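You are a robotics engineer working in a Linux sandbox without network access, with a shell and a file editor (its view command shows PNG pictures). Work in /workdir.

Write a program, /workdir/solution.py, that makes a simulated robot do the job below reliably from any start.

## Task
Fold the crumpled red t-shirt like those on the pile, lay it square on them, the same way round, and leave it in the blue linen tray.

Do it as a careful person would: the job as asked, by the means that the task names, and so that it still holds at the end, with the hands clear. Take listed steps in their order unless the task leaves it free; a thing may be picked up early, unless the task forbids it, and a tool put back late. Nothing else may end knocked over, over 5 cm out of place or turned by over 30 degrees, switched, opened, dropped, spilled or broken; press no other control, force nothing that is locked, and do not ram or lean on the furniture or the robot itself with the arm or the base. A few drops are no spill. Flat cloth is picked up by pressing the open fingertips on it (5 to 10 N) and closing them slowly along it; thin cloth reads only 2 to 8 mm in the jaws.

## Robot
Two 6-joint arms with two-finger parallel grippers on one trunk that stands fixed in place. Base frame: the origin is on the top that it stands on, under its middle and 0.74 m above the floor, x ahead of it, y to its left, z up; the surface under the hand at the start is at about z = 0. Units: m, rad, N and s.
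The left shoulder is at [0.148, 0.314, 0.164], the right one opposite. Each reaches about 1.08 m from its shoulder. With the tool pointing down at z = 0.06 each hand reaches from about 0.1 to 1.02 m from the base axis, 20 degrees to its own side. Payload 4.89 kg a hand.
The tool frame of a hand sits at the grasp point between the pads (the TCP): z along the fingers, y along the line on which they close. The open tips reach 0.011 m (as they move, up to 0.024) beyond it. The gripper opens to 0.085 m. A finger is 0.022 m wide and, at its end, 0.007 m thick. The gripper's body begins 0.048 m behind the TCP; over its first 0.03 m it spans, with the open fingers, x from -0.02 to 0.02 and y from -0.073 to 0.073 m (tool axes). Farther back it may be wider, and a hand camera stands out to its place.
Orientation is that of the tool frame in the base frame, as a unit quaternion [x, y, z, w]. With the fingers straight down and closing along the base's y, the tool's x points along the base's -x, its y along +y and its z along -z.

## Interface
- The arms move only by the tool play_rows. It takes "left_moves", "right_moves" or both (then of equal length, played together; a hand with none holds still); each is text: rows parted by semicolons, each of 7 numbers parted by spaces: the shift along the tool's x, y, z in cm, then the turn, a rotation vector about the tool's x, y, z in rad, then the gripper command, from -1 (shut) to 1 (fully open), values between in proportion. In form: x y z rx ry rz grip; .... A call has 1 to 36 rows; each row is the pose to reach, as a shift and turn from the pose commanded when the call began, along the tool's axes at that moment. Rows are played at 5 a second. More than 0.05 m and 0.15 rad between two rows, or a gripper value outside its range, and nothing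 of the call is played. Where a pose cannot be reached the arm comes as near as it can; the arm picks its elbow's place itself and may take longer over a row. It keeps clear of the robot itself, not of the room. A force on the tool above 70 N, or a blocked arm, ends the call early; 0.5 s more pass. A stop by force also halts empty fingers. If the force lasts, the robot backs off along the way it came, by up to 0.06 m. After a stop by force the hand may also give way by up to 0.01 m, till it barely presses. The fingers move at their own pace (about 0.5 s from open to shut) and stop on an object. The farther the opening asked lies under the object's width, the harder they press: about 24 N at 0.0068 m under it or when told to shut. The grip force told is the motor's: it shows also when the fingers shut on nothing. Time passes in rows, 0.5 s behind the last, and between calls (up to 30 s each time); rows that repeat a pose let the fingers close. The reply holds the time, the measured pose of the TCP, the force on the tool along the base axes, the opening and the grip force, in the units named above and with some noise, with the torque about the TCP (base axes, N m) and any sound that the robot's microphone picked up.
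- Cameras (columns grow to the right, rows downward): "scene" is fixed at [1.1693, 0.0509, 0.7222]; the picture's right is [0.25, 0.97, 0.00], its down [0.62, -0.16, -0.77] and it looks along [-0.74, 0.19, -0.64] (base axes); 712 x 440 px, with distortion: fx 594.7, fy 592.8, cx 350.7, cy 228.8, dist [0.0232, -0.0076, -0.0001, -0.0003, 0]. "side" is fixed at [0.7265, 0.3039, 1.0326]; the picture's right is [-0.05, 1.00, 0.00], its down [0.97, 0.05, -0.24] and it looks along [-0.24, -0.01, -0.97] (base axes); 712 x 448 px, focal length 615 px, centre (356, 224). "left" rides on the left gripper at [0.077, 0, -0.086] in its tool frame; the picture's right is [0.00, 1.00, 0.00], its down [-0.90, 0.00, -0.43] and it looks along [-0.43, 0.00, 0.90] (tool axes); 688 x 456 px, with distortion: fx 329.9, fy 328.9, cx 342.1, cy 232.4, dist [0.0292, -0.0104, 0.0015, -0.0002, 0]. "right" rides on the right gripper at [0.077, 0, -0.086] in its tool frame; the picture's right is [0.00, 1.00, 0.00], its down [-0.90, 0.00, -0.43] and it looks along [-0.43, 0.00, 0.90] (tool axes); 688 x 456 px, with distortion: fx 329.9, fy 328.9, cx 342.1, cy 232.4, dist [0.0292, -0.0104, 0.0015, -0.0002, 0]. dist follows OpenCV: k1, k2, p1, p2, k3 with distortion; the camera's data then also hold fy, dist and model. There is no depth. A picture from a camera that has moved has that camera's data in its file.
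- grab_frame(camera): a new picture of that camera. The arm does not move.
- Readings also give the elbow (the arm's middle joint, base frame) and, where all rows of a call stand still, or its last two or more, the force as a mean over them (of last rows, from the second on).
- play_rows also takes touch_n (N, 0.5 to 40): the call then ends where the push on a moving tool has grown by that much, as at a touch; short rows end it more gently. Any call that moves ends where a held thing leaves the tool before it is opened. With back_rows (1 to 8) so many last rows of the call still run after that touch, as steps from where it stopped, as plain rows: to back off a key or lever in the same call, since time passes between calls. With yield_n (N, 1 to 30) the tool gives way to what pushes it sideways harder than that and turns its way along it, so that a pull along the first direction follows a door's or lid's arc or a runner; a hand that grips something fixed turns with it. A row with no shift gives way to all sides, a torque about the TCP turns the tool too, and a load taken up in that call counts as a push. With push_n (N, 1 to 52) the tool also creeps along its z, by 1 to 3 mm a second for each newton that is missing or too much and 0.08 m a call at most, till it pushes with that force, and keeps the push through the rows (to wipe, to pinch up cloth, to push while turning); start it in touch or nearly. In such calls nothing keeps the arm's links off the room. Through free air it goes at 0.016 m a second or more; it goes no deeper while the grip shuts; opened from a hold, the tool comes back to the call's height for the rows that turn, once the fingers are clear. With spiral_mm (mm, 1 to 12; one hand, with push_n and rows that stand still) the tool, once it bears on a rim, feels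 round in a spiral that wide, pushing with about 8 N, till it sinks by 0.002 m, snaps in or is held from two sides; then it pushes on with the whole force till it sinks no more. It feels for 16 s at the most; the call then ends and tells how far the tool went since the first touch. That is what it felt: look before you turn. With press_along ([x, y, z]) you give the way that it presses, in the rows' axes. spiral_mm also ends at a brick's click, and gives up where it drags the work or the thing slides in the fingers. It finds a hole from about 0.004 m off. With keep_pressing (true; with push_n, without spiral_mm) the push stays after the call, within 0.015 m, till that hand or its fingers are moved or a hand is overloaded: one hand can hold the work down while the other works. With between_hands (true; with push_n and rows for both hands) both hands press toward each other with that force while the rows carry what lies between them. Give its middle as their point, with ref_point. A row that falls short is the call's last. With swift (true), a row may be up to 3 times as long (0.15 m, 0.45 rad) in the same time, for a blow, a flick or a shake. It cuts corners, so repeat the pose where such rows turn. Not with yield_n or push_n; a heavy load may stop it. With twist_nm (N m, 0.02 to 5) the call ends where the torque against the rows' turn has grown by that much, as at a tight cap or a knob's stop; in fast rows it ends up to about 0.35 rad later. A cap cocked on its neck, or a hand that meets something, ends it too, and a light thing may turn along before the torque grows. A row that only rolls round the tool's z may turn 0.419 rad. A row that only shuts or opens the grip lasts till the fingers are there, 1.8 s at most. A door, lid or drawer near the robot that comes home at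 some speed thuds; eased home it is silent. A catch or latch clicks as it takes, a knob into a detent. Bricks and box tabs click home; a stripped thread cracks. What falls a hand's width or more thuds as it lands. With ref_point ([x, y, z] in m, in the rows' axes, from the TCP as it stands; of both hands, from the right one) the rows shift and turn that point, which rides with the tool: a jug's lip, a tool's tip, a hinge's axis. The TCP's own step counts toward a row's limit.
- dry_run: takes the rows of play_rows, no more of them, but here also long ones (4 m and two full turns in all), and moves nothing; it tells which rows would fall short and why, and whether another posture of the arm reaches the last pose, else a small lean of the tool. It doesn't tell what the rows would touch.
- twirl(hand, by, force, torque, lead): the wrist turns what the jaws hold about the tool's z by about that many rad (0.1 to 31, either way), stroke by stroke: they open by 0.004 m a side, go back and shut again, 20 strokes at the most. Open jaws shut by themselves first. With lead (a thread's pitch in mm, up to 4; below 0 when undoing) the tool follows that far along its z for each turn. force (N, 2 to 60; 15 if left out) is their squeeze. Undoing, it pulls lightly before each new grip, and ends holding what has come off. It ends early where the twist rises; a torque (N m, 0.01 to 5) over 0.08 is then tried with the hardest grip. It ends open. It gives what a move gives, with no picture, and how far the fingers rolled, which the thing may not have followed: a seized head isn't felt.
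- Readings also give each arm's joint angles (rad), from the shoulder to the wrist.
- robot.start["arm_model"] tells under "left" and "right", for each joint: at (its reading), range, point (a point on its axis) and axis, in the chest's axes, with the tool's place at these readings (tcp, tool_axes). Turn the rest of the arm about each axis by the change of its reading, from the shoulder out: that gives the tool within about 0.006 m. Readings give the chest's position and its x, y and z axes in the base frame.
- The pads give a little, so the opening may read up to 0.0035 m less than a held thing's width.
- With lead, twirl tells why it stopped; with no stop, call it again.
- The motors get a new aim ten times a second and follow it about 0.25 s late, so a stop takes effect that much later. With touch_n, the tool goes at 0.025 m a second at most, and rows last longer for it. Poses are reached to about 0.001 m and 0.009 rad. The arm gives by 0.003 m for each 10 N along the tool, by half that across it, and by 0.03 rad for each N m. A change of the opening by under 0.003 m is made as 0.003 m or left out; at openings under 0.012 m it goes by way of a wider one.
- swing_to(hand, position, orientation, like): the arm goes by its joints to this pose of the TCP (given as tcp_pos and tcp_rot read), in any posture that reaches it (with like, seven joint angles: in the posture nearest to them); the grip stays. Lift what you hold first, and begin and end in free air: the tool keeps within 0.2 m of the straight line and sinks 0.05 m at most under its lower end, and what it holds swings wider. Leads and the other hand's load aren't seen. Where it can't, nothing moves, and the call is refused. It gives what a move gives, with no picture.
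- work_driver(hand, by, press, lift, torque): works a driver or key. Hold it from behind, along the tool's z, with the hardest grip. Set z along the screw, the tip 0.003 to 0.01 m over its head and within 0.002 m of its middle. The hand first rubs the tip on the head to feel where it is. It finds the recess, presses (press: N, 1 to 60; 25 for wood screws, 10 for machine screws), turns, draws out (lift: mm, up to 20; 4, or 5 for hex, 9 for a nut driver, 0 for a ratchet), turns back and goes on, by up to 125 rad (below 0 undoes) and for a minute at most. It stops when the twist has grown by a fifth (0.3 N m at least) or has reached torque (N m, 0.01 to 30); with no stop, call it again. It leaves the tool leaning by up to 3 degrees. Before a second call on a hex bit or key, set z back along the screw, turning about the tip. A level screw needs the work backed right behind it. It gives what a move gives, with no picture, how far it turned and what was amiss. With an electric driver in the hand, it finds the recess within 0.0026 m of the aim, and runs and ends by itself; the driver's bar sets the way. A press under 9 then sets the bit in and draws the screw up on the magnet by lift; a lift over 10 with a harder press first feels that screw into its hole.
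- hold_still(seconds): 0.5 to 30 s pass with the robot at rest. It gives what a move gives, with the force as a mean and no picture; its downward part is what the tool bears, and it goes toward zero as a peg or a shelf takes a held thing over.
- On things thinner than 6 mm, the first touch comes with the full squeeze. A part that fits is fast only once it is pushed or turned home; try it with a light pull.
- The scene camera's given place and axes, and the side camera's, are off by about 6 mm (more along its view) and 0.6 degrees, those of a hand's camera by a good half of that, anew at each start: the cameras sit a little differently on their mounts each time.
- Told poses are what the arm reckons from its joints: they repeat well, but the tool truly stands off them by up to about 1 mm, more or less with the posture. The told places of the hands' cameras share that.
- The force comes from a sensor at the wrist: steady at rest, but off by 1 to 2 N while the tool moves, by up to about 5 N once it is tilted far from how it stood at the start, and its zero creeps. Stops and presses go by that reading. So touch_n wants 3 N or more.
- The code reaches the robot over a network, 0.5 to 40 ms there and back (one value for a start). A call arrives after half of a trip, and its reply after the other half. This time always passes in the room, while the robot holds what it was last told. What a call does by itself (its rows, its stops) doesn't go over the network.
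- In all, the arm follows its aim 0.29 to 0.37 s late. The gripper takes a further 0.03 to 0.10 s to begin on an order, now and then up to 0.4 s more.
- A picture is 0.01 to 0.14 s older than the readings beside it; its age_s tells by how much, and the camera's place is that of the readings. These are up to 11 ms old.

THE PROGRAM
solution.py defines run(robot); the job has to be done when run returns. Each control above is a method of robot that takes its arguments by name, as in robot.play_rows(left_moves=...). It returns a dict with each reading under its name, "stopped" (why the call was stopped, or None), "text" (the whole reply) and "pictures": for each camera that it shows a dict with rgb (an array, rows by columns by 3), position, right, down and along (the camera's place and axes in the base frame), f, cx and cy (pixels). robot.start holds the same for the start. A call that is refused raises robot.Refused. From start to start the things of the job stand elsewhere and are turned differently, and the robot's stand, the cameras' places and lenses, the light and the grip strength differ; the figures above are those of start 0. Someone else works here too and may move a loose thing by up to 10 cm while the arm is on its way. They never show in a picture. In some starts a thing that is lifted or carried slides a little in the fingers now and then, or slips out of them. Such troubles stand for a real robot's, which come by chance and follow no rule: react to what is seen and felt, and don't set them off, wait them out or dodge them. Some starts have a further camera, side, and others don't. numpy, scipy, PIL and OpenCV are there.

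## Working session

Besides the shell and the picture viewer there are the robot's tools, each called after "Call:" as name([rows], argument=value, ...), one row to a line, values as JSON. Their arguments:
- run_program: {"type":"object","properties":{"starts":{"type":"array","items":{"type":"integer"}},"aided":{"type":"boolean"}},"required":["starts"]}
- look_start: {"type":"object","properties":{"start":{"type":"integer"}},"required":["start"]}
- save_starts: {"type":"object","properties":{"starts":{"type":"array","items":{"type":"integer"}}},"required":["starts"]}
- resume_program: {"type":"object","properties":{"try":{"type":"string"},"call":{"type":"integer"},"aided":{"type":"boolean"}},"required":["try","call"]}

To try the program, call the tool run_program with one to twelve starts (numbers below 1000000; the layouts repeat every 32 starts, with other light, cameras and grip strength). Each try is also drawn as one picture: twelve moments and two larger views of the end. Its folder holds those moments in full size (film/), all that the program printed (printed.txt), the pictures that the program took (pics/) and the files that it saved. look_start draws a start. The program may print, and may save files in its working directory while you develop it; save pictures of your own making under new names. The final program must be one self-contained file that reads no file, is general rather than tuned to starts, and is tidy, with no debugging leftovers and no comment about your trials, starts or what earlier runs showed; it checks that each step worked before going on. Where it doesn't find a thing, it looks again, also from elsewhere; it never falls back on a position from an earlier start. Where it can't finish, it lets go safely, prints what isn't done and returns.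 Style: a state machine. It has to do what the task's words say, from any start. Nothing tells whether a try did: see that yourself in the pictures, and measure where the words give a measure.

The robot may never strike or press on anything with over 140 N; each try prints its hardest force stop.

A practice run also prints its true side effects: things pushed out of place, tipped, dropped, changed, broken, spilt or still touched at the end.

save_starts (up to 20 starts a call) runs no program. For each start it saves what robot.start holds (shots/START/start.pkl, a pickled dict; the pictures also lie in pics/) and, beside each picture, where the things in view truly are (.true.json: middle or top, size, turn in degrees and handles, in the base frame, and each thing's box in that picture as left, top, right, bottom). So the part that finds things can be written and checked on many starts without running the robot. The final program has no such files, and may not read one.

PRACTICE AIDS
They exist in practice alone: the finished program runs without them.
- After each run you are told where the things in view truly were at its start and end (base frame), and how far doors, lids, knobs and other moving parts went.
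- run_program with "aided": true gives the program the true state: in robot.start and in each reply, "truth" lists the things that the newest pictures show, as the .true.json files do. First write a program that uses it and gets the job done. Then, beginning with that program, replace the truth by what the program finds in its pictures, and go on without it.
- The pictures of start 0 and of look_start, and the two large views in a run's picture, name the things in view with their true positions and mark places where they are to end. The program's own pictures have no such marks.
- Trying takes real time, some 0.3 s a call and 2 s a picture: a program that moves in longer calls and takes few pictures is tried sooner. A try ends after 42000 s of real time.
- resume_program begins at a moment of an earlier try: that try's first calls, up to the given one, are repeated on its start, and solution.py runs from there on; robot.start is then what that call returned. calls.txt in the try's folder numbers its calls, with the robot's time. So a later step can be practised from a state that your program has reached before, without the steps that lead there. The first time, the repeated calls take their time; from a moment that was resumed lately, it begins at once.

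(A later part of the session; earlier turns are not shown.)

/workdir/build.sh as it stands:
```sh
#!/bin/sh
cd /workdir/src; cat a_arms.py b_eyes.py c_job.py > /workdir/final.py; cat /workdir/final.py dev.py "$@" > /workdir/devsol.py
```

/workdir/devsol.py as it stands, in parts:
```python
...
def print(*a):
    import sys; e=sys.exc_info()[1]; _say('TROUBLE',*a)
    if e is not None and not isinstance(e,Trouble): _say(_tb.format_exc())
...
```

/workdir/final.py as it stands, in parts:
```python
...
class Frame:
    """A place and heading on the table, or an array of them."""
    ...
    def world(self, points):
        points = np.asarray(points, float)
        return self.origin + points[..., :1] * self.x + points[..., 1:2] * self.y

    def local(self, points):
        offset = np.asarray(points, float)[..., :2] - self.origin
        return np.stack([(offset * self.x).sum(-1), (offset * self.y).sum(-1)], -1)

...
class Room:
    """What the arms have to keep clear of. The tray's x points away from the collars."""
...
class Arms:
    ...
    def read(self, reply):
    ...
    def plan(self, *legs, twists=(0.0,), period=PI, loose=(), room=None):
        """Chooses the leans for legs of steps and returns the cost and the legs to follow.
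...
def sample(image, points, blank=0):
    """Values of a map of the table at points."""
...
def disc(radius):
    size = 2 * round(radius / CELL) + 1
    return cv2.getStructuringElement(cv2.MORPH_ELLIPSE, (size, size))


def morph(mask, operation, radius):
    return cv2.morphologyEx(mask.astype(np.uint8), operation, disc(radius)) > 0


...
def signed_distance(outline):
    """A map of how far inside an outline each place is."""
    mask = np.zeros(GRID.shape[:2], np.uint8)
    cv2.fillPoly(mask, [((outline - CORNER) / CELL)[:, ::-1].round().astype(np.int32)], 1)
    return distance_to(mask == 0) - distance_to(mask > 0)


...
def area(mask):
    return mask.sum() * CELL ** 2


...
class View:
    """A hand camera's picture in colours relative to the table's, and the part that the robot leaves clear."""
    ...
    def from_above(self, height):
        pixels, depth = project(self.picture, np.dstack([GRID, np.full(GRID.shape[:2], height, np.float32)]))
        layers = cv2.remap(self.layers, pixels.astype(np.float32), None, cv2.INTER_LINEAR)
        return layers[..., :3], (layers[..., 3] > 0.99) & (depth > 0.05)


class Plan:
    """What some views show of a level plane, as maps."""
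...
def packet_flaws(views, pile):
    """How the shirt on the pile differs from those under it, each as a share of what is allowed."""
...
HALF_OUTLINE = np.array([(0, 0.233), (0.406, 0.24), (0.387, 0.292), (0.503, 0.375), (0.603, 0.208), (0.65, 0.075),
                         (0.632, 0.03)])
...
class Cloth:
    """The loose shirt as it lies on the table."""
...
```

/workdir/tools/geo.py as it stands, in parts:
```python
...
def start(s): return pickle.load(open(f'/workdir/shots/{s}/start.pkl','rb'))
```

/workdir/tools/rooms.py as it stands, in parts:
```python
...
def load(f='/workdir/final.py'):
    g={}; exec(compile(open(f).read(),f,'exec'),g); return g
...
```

View /workdir/view/o.jpg

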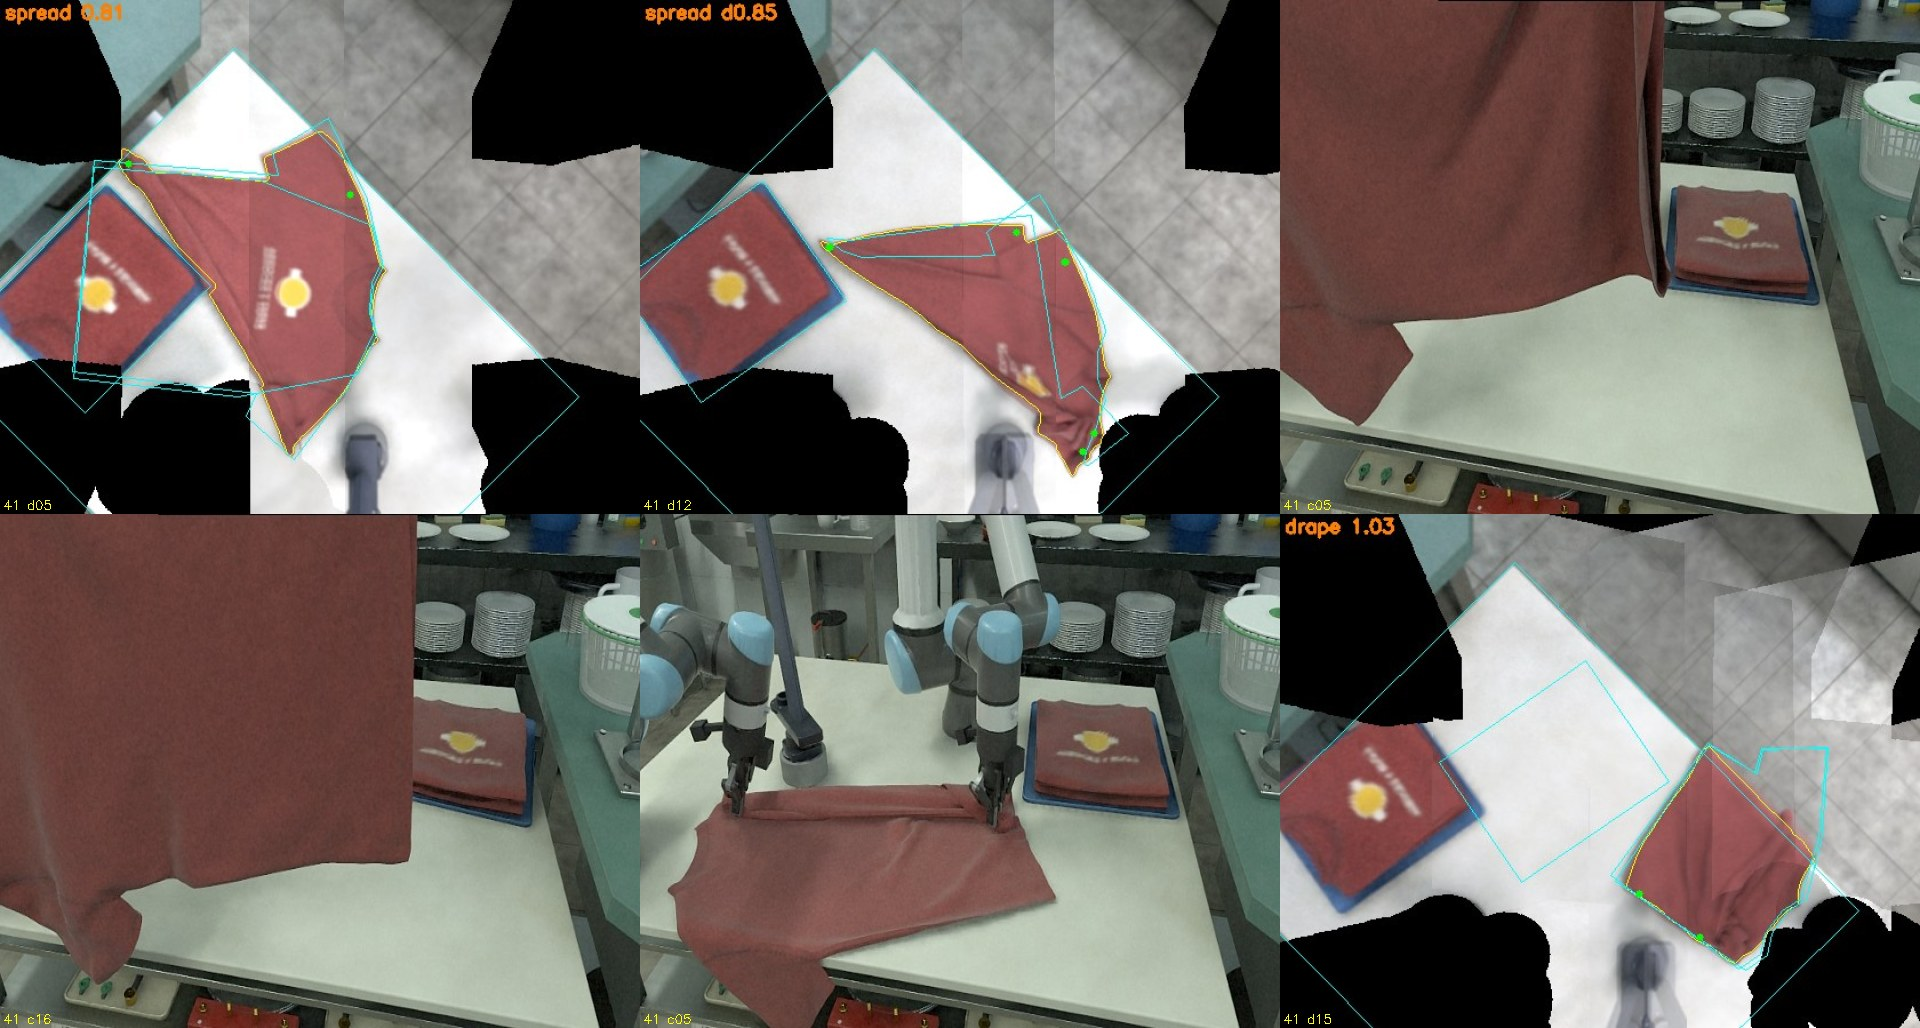

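```bash
cd /workdir; ./build.sh; cat > tools/sh.py <<'E'
import sys,glob,pickle,re,cv2,numpy as np
sys.path.insert(0,'/workdir'); import final as F
def view(f):
    pic,clear=pickle.load(open(f[:-4]+'.pkl','rb')); rgb=cv2.GaussianBlur(cv2.imread(f)[:,:,::-1].astype('f4'),(0,0),0.7); clear=cv2.imdecode(clear,0)
    v=F.View.__new__(F.View); v.picture=pic; pixels=rgb[clear>0][::7]; low,high=np.percentile(pixels.min(1),[80,95]); white=pixels[(pixels.min(1)>=low)&(pixels.min(1)<=high)].mean(0)
    v.layers=np.dstack([rgb/white,clear]).astype('f4'); return v
def checks(runs):
    for run in runs:
        log=open(run+'/log.txt').read()
        for m in re.finditer(r'#(\d+) STATE check',log):
            n=int(m[1]); p=re.findall(r'pile \(([^)]*)\)',log[:m.start()])
            if not p: continue
            p=p[-1].split(','); pile=F.Frame([float(p[0]),float(p[1])],np.radians(float(p[2])))
            fs=sorted(glob.glob(run+'/r*.jpg')); k=lambda f:int(f.split('/')[-1][1:4]); after=[f for f in fs if k(f)>n and 'check' in f][:1]
            if after: yield run,pile,view(after[0]),(re.search(r'TRUTH (.*)',log[m.start():]) or [0,None])[1]
if __name__=='__main__':
  out=[]
  for run,pile,v,t in checks(sys.argv[1:]):
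    col,clear=v.from_above(0.055); r=col[...,0]; plan=F.Plan([v],0.055)
    shade=1-r/np.maximum(cv2.morphologyEx(r,cv2.MORPH_CLOSE,F.disc(0.01)),1e-3)
    ok=F.morph(plan.red&~plan.yellow&(plan.light<0.4),cv2.MORPH_ERODE,0.012)
    inside=F.signed_distance(pile.world(F.PILE_OUTLINE))
    zone=ok&(inside>0.035)
    s=' '.join(f'{F.area(zone&(shade>th))*1e4:5.1f}' for th in(0.15,0.2,0.25,0.3,0.4))
    x,y=np.meshgrid(np.arange(0.22,-0.22,-0.00125),np.arange(0.19,-0.19,-0.00125),indexing='ij'); P=pile.world(np.stack([x,y],-1))
    im=np.dstack([F.sample(r,P)*300]*3); im[...,2]+=F.sample(zone&(shade>0.25),P)*200; im[...,1]+=F.sample(zone,P)*20; im=im.clip(0,255).astype('u1')
    cv2.putText(im,run.split('/')[-1],(4,16),0,0.5,(0,0,255),2); out.append(im)
    if t: t=eval(t)[0]; t=f"neck {np.round(pile.local(t['neck']),3)} top {t['top_z']}"
    print(run,s,{k:round(float(x),2) for k,x in F.packet_flaws([v],pile).items()},t)
  out+=[out[0]*0]*(-len(out)%6)
  cv2.imwrite('/workdir/view/o.jpg',np.vstack([np.hstack(out[i:i+6]) for i in range(0,len(out),6)]),[1,88])
E
python3 tools/sh.py runs/01[1-6]_*
```

```text
Traceback (most recent call last):
  File "/workdir/tools/sh.py", line 18, in <module>
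    for run,pile,v,t in checks(sys.argv[1:]):
                        ~~~~~~^^^^^^^^^^^^^^
  File "/workdir/tools/sh.py", line 9, in checks
    log=open(run+'/log.txt').read()
        ~~~~^^^^^^^^^^^^^^^^
FileNotFoundError: [Errno 2] No such file or directory: 'runs/011_start3/log.txt'
```

View /workdir/view/o.jpg

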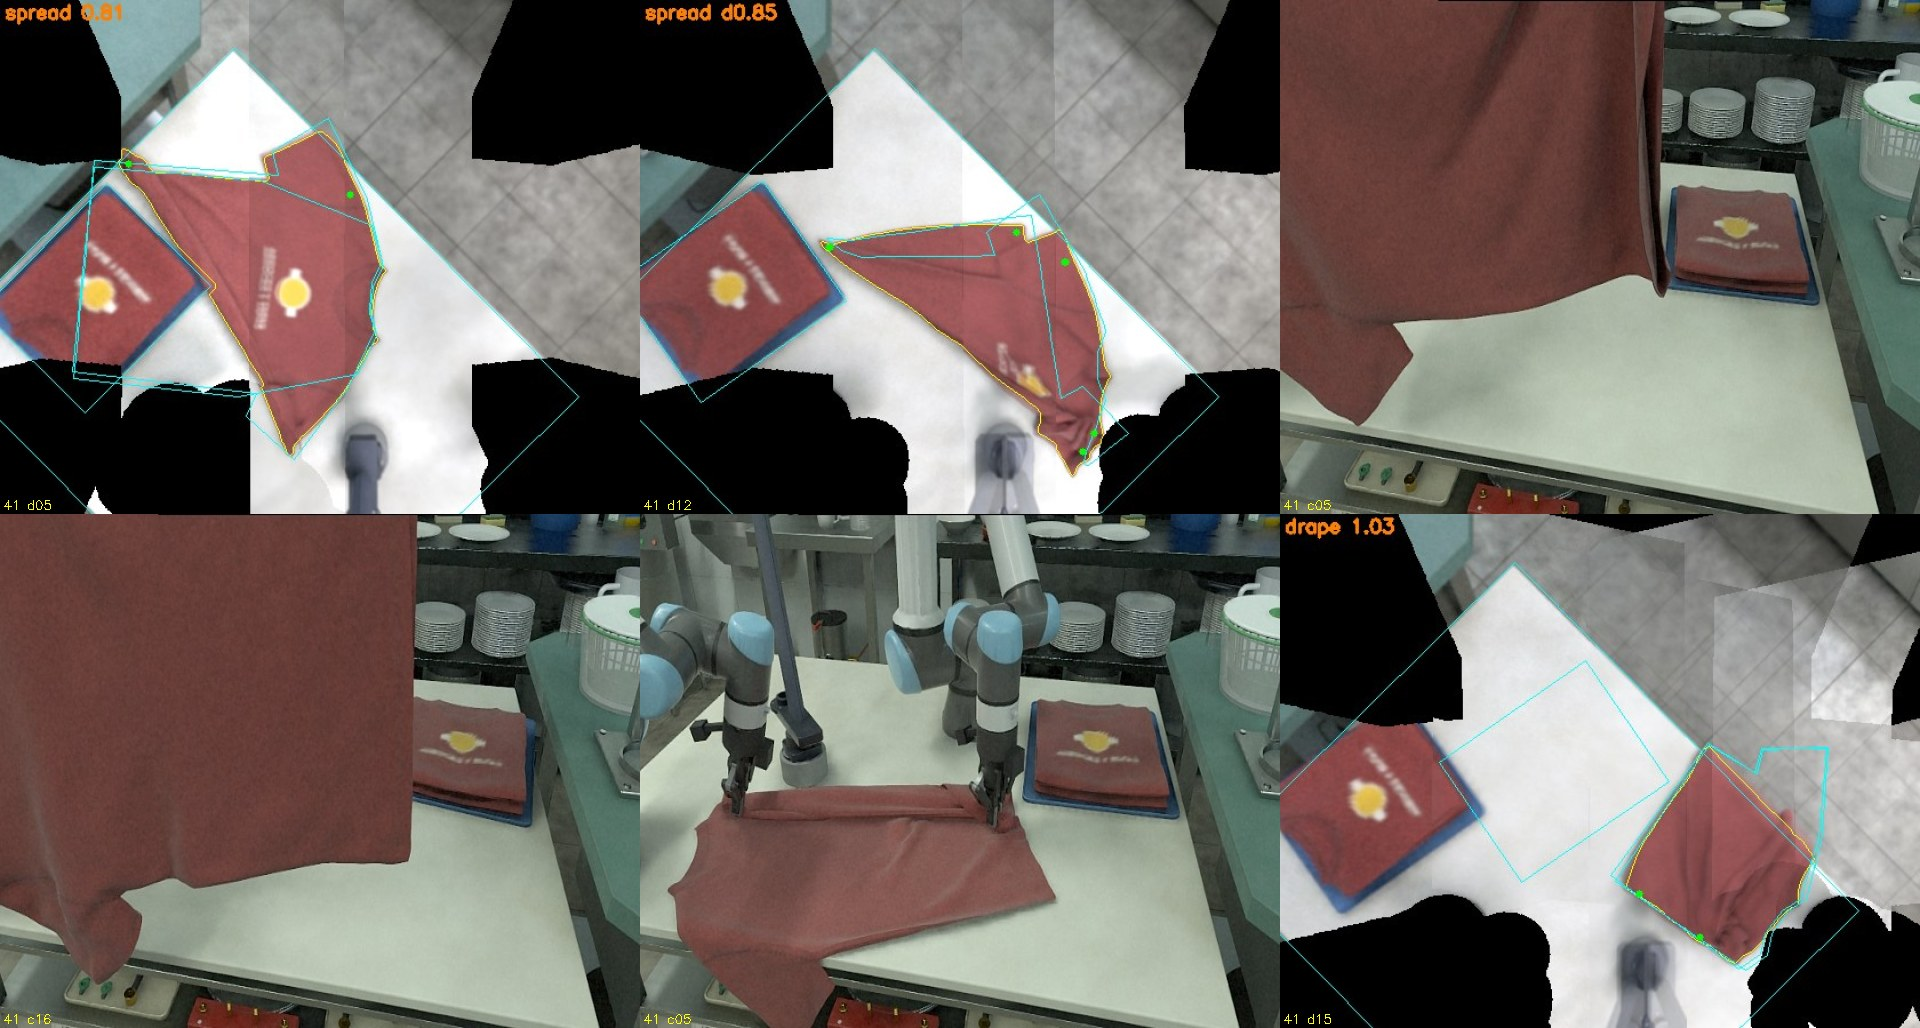

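```bash
cd /workdir; python3 tools/sh.py runs/01[2-6]_*
```

```text
runs/012_start0   9.2   4.0   0.1   0.0   0.0 {'sticking out': 1.04, 'off the middle': 0.84, 'too far along': 0.11} neck [-0.166  0.029] top 0.083
runs/012_start21  11.8   3.8   0.4   0.0   0.0 {'sticking out': 0.12, 'off the middle': 0.73, 'too far along': 0.12} neck [-0.157  0.017] top 0.082
runs/012_start3   0.9   0.2   0.0   0.0   0.0 {'print hidden': inf} neck [-0.15  -0.011] top 0.085
runs/013_start11  10.8   4.5   1.5   0.2   0.0 {'sticking out': 2.85, 'off the middle': 0.07, 'too far along': 0.56} neck [-0.154  0.011] top 0.089
runs/013_start13   6.6   4.4   2.2   0.6   0.0 {'sticking out': 2.22, 'off the middle': 0.01, 'too far along': 0.61} neck [-0.137  0.026] top 0.1
runs/013_start7  12.9   8.1   4.8   2.7   0.8 {'sticking out': 0.81, 'off the middle': 0.12, 'too far along': 0.29} neck [-0.126  0.01 ] top 0.1
runs/013_start8  11.9   9.0   7.2   5.8   2.9 {'sticking out': 0.87, 'off the middle': 0.81, 'too far along': 1.04} neck [-0.163 -0.003] top 0.087
runs/014_start34   4.0   2.2   1.1   0.8   0.2 {'sticking out': 1.02, 'off the middle': 1.45, 'too far along': 0.44} neck [-0.141 -0.03 ] top 0.09
runs/014_start37   1.9   1.1   0.6   0.4   0.0 {'sticking out': 1.63, 'off the middle': 0.03, 'too far along': 0.31} neck [-0.158  0.018] top 0.083
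runs/014_start46   0.4   0.0   0.0   0.0   0.0 {'sticking out': 1.0, 'off the middle': 0.86, 'too far along': 0.65} neck [-0.176 -0.001] top 0.082
runs/015_start38   3.3   2.2   1.6   1.1   0.2 {'sticking out': 1.76, 'off the middle': 0.09, 'too far along': 0.12} None
runs/015_start42   5.6   1.6   0.6   0.0   0.0 {'sticking out': 1.2, 'off the middle': 0.35, 'too far along': 0.31} None
runs/015_start47   5.7   1.4   0.3   0.0   0.0 {'sticking out': 1.31, 'off the middle': 0.49, 'too far along': 0.37} None
runs/015_start48   0.2   0.0   0.0   0.0   0.0 {'sticking out': 1.64, 'off the middle': 0.88, 'too far along': 0.03} None
runs/016_start41  13.9   5.7   2.0   0.8   0.6 {'sticking out': 1.18, 'off the middle': 3.6, 'too far along': 0.14} None
runs/016_start50   2.7   0.2   0.0   0.0   0.0 {'sticking out': 0.67, 'off the middle': 0.79, 'too far along': 0.51} None
runs/016_start56  11.6   6.5   3.3   0.8   0.0 {'sticking out': 0.76, 'off the middle': 0.81, 'too far along': 0.01} None
```

View /workdir/view/o.jpg

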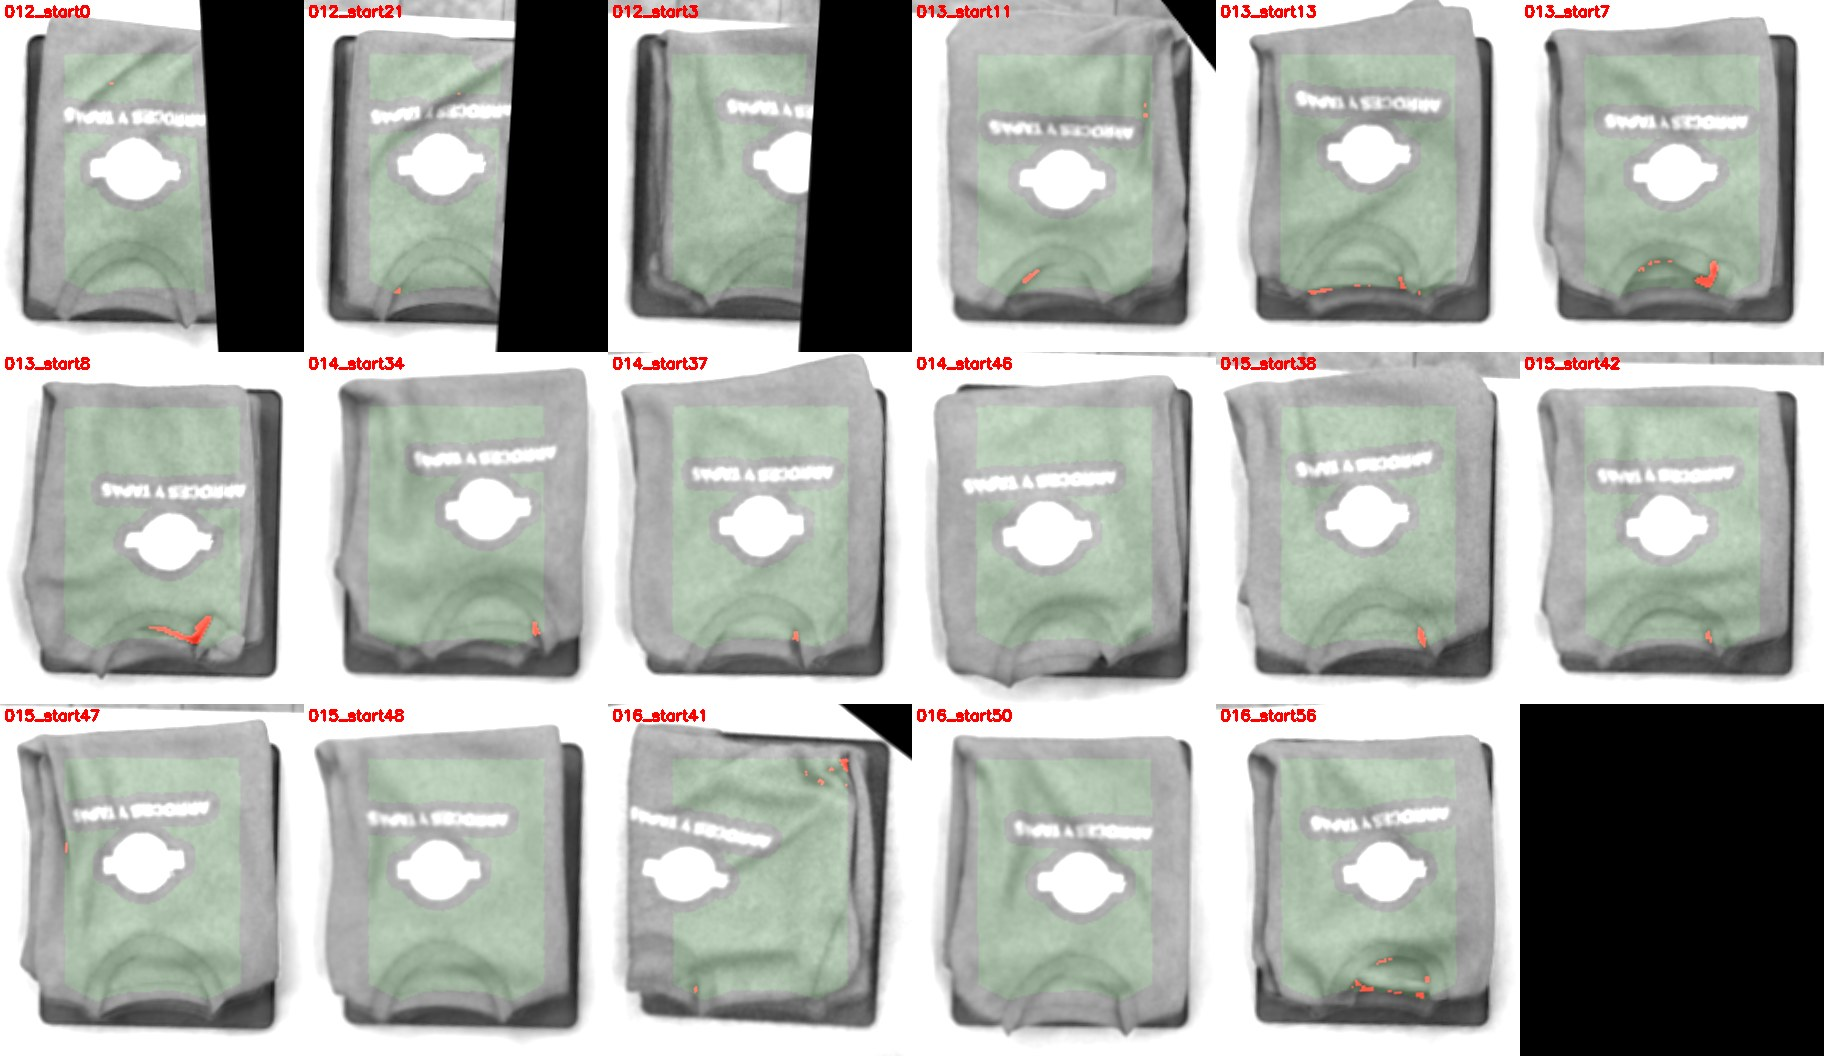

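```bash
cd /workdir; cat > tools/col.py <<'E'
import sys,glob,pickle,re,cv2,numpy as np
sys.path.insert(0,'/workdir'); sys.path.insert(0,'/workdir/tools'); import final as F; from sh import view
def collar(cloth,frame):
    along, across = np.arange(0.5, 0.72, F.CELL / 2), np.arange(-0.11, 0.111, 0.005)
    template = np.interp(np.abs(across), F.HALF_OUTLINE[:3:-1, 1], F.HALF_OUTLINE[:3:-1, 0])
    res=[]
    for middle in np.arange(-0.11, 0.111, 0.002):
        inside = F.sample(cloth.mask, frame.world(np.stack(np.meshgrid(along, across + middle), -1))) > 0.5
        excess = along[inside.argmin(1)] - template
        res.append((np.abs(excess - np.polyval(np.polyfit(across, excess, 1), across)).mean(), middle, np.polyfit(across, excess, 1)))
    return min(res,key=lambda r:r[0])
for run in sys.argv[1:]:
    log=open(run+'/log.txt').read()
    for name in('fold_hem','measure'):
      for st in sorted(glob.glob(run+f'/s*_{name}.pkl')):
        n=int(st.split('/')[-1][1:4]); S=pickle.load(open(st,'rb')); R=lambda v:F.Frame(*v[1:]) if isinstance(v,tuple) and v[0]=='F' else v
        room=F.Room([]); room.__dict__.update({k:R(v) for k,v in S['room'].items()})
        m=re.search(rf'#{n} STATE {name}(.*?)#(\d+) +squared \(([^)]*)\) side (\S+)',log,re.S)
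        if not m or 'STATE' in m[1]: continue
        fs=[f for f in sorted(glob.glob(run+f'/r*_{name}*.jpg')) if n<int(f.split('/')[-1][1:4])<=int(m[2])]
        if not fs: continue
        p=eval(m[3]); fr=F.Frame(p[:2],np.radians(p[2])); side=int(m[4]); cloth=F.Cloth([view(f) for f in fs],room)
        t=[x for x in re.finditer(r'#(\d+) +truth open \S+ neck (\[.*?\]) own (\[\[.*?\]\])',log) if int(x[1])<=int(m[2])]
        e,c,l=collar(cloth,fr); print(run[5:],name,side,f'err {e*1e3:.1f} c {side*c:.3f} slope {side*l[0]:.2f} top {l[1]:.3f}', t and (fr.local(eval(t[-1][2]))*[1,side]).round(3))
E
python3 tools/col.py runs/01[2-6]_*
```

```text
013_start11 fold_hem -1 err 2.1 c 0.002 slope -0.02 top 0.002 [0.641 0.001]
013_start11 measure -1 err 1.9 c 0.002 slope -0.02 top 0.001 [0.639 0.003]
013_start13 fold_hem 1 err 2.7 c 0.010 slope -0.06 top -0.001 [0.63  0.018]
013_start13 measure 1 err 3.2 c 0.008 slope -0.03 top 0.000 [0.633 0.015]
013_start7 fold_hem 1 err 2.7 c 0.014 slope -0.03 top 0.001 [0.638 0.012]
013_start7 measure 1 err 3.0 c 0.014 slope -0.05 top 0.001 [0.637 0.013]
013_start8 fold_hem 1 err 4.5 c -0.012 slope 0.04 top 0.001 [ 0.642 -0.013]
013_start8 measure 1 err 4.5 c -0.012 slope 0.03 top 0.004 [ 0.644 -0.011]
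014_start34 fold_hem 1 err 3.3 c -0.004 slope 0.01 top 0.002 [ 0.635 -0.003]
014_start34 measure 1 err 3.8 c -0.006 slope 0.01 top 0.002 [ 0.635 -0.005]
014_start37 fold_hem 1 err 3.1 c 0.000 slope 0.04 top -0.002 [0.635 0.002]
014_start37 measure 1 err 3.4 c 0.002 slope 0.03 top 0.003 [0.641 0.004]
014_start37 measure 1 err 3.2 c 0.004 slope 0.04 top 0.001 [0.638 0.004]
014_start46 fold_hem -1 err 2.6 c -0.004 slope -0.02 top 0.002 [ 0.641 -0.002]
014_start46 measure -1 err 2.8 c -0.002 slope -0.04 top 0.001 [ 0.64  -0.001]
015_start38 fold_hem 1 err 3.6 c -0.006 slope 0.08 top -0.004 []
015_start38 measure 1 err 3.4 c -0.002 slope 0.08 top -0.001 []
015_start38 measure 1 err 3.5 c -0.006 slope 0.09 top -0.005 []
015_start42 fold_hem 1 err 3.8 c -0.006 slope 0.02 top -0.000 []
015_start42 measure 1 err 4.1 c -0.002 slope -0.00 top 0.001 []
015_start47 fold_hem 1 err 2.3 c 0.004 slope -0.02 top 0.001 []
015_start47 measure 1 err 3.1 c -0.006 slope 0.02 top 0.002 []
015_start48 fold_hem 1 err 2.1 c 0.000 slope -0.05 top -0.002 []
015_start48 measure 1 err 2.8 c 0.000 slope -0.07 top -0.004 []
016_start41 fold_hem -1 err 2.9 c -0.034 slope 0.10 top 0.002 []
016_start41 fold_hem -1 err 8.4 c 0.010 slope -0.11 top -0.000 []
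016_start41 measure -1 err 3.1 c -0.048 slope 0.11 top 0.007 []
016_start41 measure -1 err 6.6 c 0.012 slope -0.10 top -0.003 []
016_start50 fold_hem 1 err 4.0 c -0.008 slope -0.01 top 0.002 []
016_start50 measure 1 err 4.2 c -0.008 slope -0.03 top 0.002 []
016_start56 fold_hem 1 err 4.9 c -0.018 slope 0.05 top 0.002 []
016_start56 measure 1 err 5.1 c -0.018 slope 0.05 top -0.001 []
```

```bash
cd /workdir; grep " tray \| pile \|STATE \(make\|fetch\|finish\|drape\)\|table" runs/016_start41/log.txt | cut -c8-100;  for r in 016_start50 015_start38 015_start47 015_start48; do grep " tray " runs/$r/log.txt | sed 's/.*tray//; s/seen.*//' | tr '\n' ' '; echo; done; sed -n '/STATE make_room/,/STATE assess/p' runs/016_start41/log.txt | head -14 | cut -c1-130
```

```text
t=  2.0 #3   tray (0.565,0.341,135.7) seen 1.00
t=  4.3 #5   tray (0.567,0.342,135.8) seen 0.99
t=  4.3 #5   pile (0.570,0.338,316.8)
t=  4.3 #5   table (0.157,0.242,314.6) [0.469, 0.536]
t=  4.3 #5 STATE make_room
t=  7.6 #7   tray (0.567,0.343,315.8) seen 0.99
t=  8.8 #9   tray (0.567,0.342,135.8) seen 0.99
t= 20.9 #14   tray (0.322,0.589,135.3) seen 0.99
t=130.3 #74 STATE fetch_tray
t=132.9 #76   tray (0.322,0.590,315.5) seen 0.99
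t=135.9 #78   tray (0.322,0.589,-44.5) seen 0.99
t=149.0 #83   tray (0.543,0.327,126.9) seen 0.98
t=150.2 #85   tray (0.542,0.328,127.0) seen 0.99
t=160.4 #90   tray (0.433,0.218,126.9) seen 0.99
t=160.4 #90   pile (0.438,0.213,308.7)
t=160.4 #90 STATE drape
t=166.4 #91 STATE make_room
t=168.0 #93   tray (0.434,0.217,126.8) seen 0.99
t=169.2 #95   tray (0.434,0.218,126.8) seen 0.99
t=179.7 #100   tray (0.566,0.333,126.1) seen 0.99
t=180.9 #102   tray (0.566,0.333,126.1) seen 0.99
t=193.0 #107   tray (0.335,0.598,125.0) seen 0.99
t=325.4 #186 STATE fetch_tray
t=327.9 #188   tray (0.335,0.599,125.0) seen 0.99
t=333.8 #190   tray (0.335,0.599,125.1) seen 0.99
t=346.2 #195   tray (0.553,0.335,304.7) seen 0.99
t=347.4 #197   tray (0.554,0.335,124.6) seen 0.99
t=358.0 #202   tray (0.409,0.199,124.5) seen 0.99
t=358.0 #202   pile (0.415,0.200,307.5)
t=358.0 #202 STATE drape
t=386.9 #215   tray (0.414,0.201,124.4) seen 0.99
t=386.9 #215 STATE finish
t=388.3 #217   tray (0.415,0.201,304.2) seen 0.99
t=399.0 #222   tray (0.571,0.333,303.5) seen 0.99
 (0.558,0.535,-0.0)   (0.558,0.539,0.0)   (0.558,0.539,180.0)   (0.559,0.538,-0.0)   (0.556,0.235,180.0)   (0.559,0.241,0.1)   (0.558,0.241,180.2)   (0.559,0.538,0.0)  
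 (0.584,0.436,1.4)   (0.583,0.435,181.5)   (0.583,0.435,181.5)   (0.583,0.435,1.5)   (0.588,0.163,181.3)   (0.589,0.164,1.4)   (0.590,0.164,1.1)   (0.591,0.171,2.6)   (0.591,0.172,2.8)   (0.576,0.439,183.9)  
 (0.624,0.480,180.4)   (0.623,0.481,0.0)   (0.623,0.481,180.0)   (0.623,0.481,0.0)   (0.621,0.175,-0.1)   (0.623,0.179,180.0)   (0.623,0.179,180.0)   (0.623,0.478,0.1)  
 (0.563,0.485,185.0)   (0.562,0.485,5.1)   (0.561,0.486,185.3)   (0.562,0.485,5.0)   (0.586,0.187,4.9)   (0.591,0.194,5.1)   (0.591,0.194,5.1)   (0.561,0.489,5.4)  
   25s t=  4.3 #5 STATE make_room
   37s t=  7.6 #6   play  | [0.566, 0.323, 0.528] F[-0.8, 0.9, 0.3] g0.0851 | [0.407, -0.42, 0.445] F[0.9, 1.1, 0.1] g0.0851
   39s t=  7.6 #7   tray (0.567,0.343,315.8) seen 0.99
   44s t=  8.8 #8   play  | [0.566, 0.323, 0.529] F[-0.8, 0.2, -0.1] g0.0851 | [0.406, -0.42, 0.445] F[0.9, 1.2, 0.1] g0.0851
   46s t=  8.8 #9   tray (0.567,0.342,135.8) seen 0.99
   55s t= 11.3 #10   play  | [0.725, 0.182, 0.07] F[-1.0, 0.9, 0.6] g0.0592 | [0.406, -0.42, 0.445] F[0.9, 1.0, -0.3] g0.0851
   64s t= 13.9 #11   play touch_n | [0.721, 0.186, 0.022] F[-1.0, 0.2, 0.3] g0.0592 | [0.406, -0.42, 0.445] F[1.1, 1.0, 0.0] g0.08
  107s t= 19.4 #12   play  | [0.501, 0.41, 0.208] F[-0.7, 0.2, 0.1] g0.0592 | [0.405, -0.421, 0.445] F[1.2, 0.9, -0.2] g0.0851
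  115s t= 20.9 #13   play  | [0.32, 0.573, 0.528] F[-0.6, 0.4, -0.4] g0.0848 | [0.407, -0.42, 0.445] F[1.2, 1.0, -0.2] g0.0851
  117s t= 20.9 #14   tray (0.322,0.589,135.3) seen 0.99
  117s t= 20.9 #14 STATE assess
 3116s t=166.4 #91 STATE make_room
 3123s t=168.0 #92   play  | [0.433, 0.198, 0.528] F[-1.5, 0.9, -0.7] g0.0848 | [0.407, -0.42, 0.445] F[1.2, 1.2, -0.3] g0.0848
 3124s t=168.0 #93   tray (0.434,0.217,126.8) seen 0.99
```

```bash
cd /workdir; for r in runs/01[2-6]_*; do echo -n "${r#runs/}: "; grep "STATE\|doubled\|match\|cloth area\|TROUBLE" $r/log.txt | python3 -c "
import sys,re
o=[];st=''
for l in sys.stdin:
    m=re.search(r'STATE (\w+)',l)
    if m:
        st=m[1]; o.append({'trail':'T','lay_open':'L','spread':'S','pull_out':'P','fold_side':'FS','fold_hem':'FH','drape':'D','check':'C'}.get(st,''))
    elif 'TROUBLE' in l: o.append('!')
    elif st=='assess':
        m=re.search(r'cloth area (\S+)',l)
        if m: o.append('a'+m[1][2:4])
        m=re.search(r'doubled iou (\S+) pleats (\S+)',l)
        if m: o.append('d'+m[1][2:4]+'/'+m[2][2:4])
        m=re.search(r'match.*iou (\S+)',l)
        if m: o.append('m'+m[1][2:4])
print(' '.join(x for x in o if x))"; done; for r in runs/01[2-6]_*; do echo -n "${r#runs/}: "; grep "align" $r/log.txt | sed 's/.*mm//' | tail -1; done
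```

```text
012_start0: P T ! a05 P T L a20 m68 d92/01 S a30 m93 FS FH D C
012_start21: P T T L a20 m60 d91/01 S a29 m91 FS FH D C
012_start3: P T L a20 m65 d91/00 S a28 m90 FS FH D C
012_start7: P T T L a18 d89/01 S a31 m95 FS FH ! a12 P T
013_start11: P T T L a19 d90/02 S a25 m83 S a28 m89 FS FH D C ! a04 d33/11 P
013_start13: P T T L a18 d89/03 S a26 m85 S a27 m87 S a29 a29 m89 FS FH D C ! a03 d22/00 P
013_start7: P T L a19 d90/03 S a29 a29 m91 FS FH D C a05 d25/00 P
013_start8: P T L a15 d82/06 S a27 m87 S a30 m93 FS FH D C ! a03 d21/01 P
014_start33: P T L a21 m74 d92/00 S ! a04 P T ! a03 P T T T
014_start34: P T T L a10 d78/12 S a27 m86 S a30 m94 FS FH D C !
014_start37: P T L a08 d61/13 P T L a12 d78/10 S a32 a32 m93 S a29 m91 FS FH D D C !
014_start46: P T T L a20 m78 d92/01 S a30 m96 FS FH D C !
015_start38: P T L a12 d81/10 S a30 a30 m92 S a29 m89 FS FH D D C
015_start42: P T T L a22 m70 d90/01 S a30 m96 FS FH D C
015_start47: P T T L a19 d89/02 S a29 m90 S a31 m93 FS FH D C
015_start48: P T T L a22 m78 d90/01 S a29 m91 S a32 m94 FS FH D C
016_start41: a04 P T L a20 m80 S FH D ! a11 a12 P T T L a15 d85/03 S FH D C
016_start50: P T T L a19 d88/02 S a29 m93 S a30 m92 FS FH D C
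016_start51: P T L a16 d88/04 S a17 d75/00 S a18 d80/06 S P T T L a11 d80/11 S
016_start56: P T T T L a21 m63 d89/01 S a26 m83 S a29 m90 FS FH D C
012_start0:  [3, 8, 10, 7, 3, 2, 3, 5, 6, 6, 7, 3, 5, 3, 6, 3, 6, 11, 3, 4, 8, 14, 18, 22, 26, 30, 32, 15, 13, 10, 6, 3, 5, 13, 19, 21]
012_start21:  [20, 18, 7, 3, 3, 3, 4, 7, 11, 3, 3, 2, 3, 2, 3, 3, 12, 18, 3, 23, 29, 33, 37, 43, 52, 61, -1, 25, 22, 29, 25, 21, 18, 16, 12, 12]
012_start3:  [58, 54, 48, 45, 43, 39, 35, 32, 2, 18, 15, 6, 3, 3, 4, 2, 3, 3, 24, 18, 11, 6, 3, 6, 12, 18, 5, 20, 11, 6, 3, 7, 11, 16, 20, 13]
012_start7:  [19, 15, 9, 6, 6, 5, 4, 5, 3, 3, 4, 3, 5, 3, 3, 3, 6, 9, 18, 15, 11, 9, 6, 3, 3, 7, 2, 5, 15, 11, 18, 18, 14, 16, 15, 13]
013_start11:  [8, 13, 28, 36, 43, 45, 45, 44, 43, 3, 3, 3, 2, 3, 5, 3, 2, 3, 3, 2, 3, 3, 2, 2, 5, 14, 33, 14, 28, 29, 28, 26, 26, 21, 14, 4]
013_start13:  [8, 4, 5, 4, 3, 3, 3, 3, 3, 5, 4, 3, 5, 4, 6, 2, 4, 6, 56, 51, 47, 43, 38, 34, 32, 28, 29, 15, 14, 16, 18, 21, 23, 21, 16, 8]
013_start7:  [2, 4, 3, 3, 2, 3, 3, 3, 6, 4, 2, 2, 6, 5, 8, 5, 6, 12, 50, 48, 46, 44, 41, 31, 27, 23, 14, 17, 14, 12, 11, 10, 9, 8, 9, 10]
013_start8:  [30, 28, 26, 26, 26, 26, 26, 25, 2, 8, 9, 5, 11, 7, 8, 5, 3, 3, 11, 7, 4, 3, 2, 4, 5, 9, 5, 9, 10, 11, 12, 14, 14, 14, 17, 17]
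014_start33: 014_start34:  [9, 11, 5, 3, 5, 4, 3, 3, 7, 4, 4, 2, 10, 5, 5, 3, 4, 4, 6, 8, 11, 14, 18, 23, 31, 33, 43, 4, 8, 5, 3, 4, 9, 12, 13, 12]
014_start37:  [61, 54, 48, 43, 38, 34, 32, 32, 2, 13, 9, 3, 3, 3, 3, 2, 3, 2, 24, 18, 13, 5, 3, 9, 22, 27, 18, 13, 3, 7, 14, 18, 22, 28, 29, 17]
014_start46:  [5, 8, 5, 2, 5, 10, 16, 19, 25, 5, 3, 3, 6, 4, 5, 3, 5, 10, 3, 3, 3, 4, 3, 5, 6, 10, 14, 8, 7, 6, 6, 6, 7, 11, 9, 4]
015_start38:  [64, 58, 54, 50, 46, 44, 41, 40, 4, 8, 7, 3, 5, 3, 3, 4, 3, 4, 21, 17, 10, 4, 6, 18, 30, 41, 5, 3, 8, 14, 19, 22, 25, 28, 29, 18]
015_start42:  [22, 14, 11, 9, 8, 7, 6, 5, 3, 6, 3, 5, 10, 5, 6, 3, 6, 9, 9, 8, 5, 3, 3, 7, 5, 3, 6, 2, 3, 3, 2, 2, 3, 3, 5, 7]
015_start47:  [7, 10, 11, 3, 3, 3, 4, 5, 5, 2, 4, 2, 9, 5, 6, 2, 4, 6, 19, 16, 14, 13, 13, 14, 13, 10, 6, 19, 19, 20, 21, 23, 23, 24, 25, 28]
015_start48:  [11, 6, 4, 3, 3, 2, 4, 6, 4, 6, 6, 3, 5, 4, 6, 5, 2, 3, 2, 2, 10, 8, 5, 2, 2, 6, 8, 21, 23, 23, 24, 26, 26, 29, 29, 32]
016_start41:  [-1, -1, 24, 3, 3, 2, 2, 2, 3, 6, 5, 3, 11, 6, 6, 2, 2, 7, -1, -1, -1, -1, -1, 238, -1, -1, -1, -1, -1, -1, -1, -1, -1, -1, -1, -1]
016_start50:  [3, 3, 3, 3, 2, 2, 2, 3, 4, 8, 8, 3, 8, 4, 5, 3, 3, 6, 27, 26, 25, 24, 24, 25, 27, 29, 34, 11, 26, 14, 16, 19, 18, 17, 18, 21]
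016_start51: 016_start56:  [53, 46, 47, 37, 29, 24, 21, 20, 3, 9, 10, 3, 10, 7, 8, 3, 4, 3, 25, 20, 13, 10, 5, 4, 14, 12, 15, 11, 21, 24, 24, 25, 24, 23, 6, 21]
```

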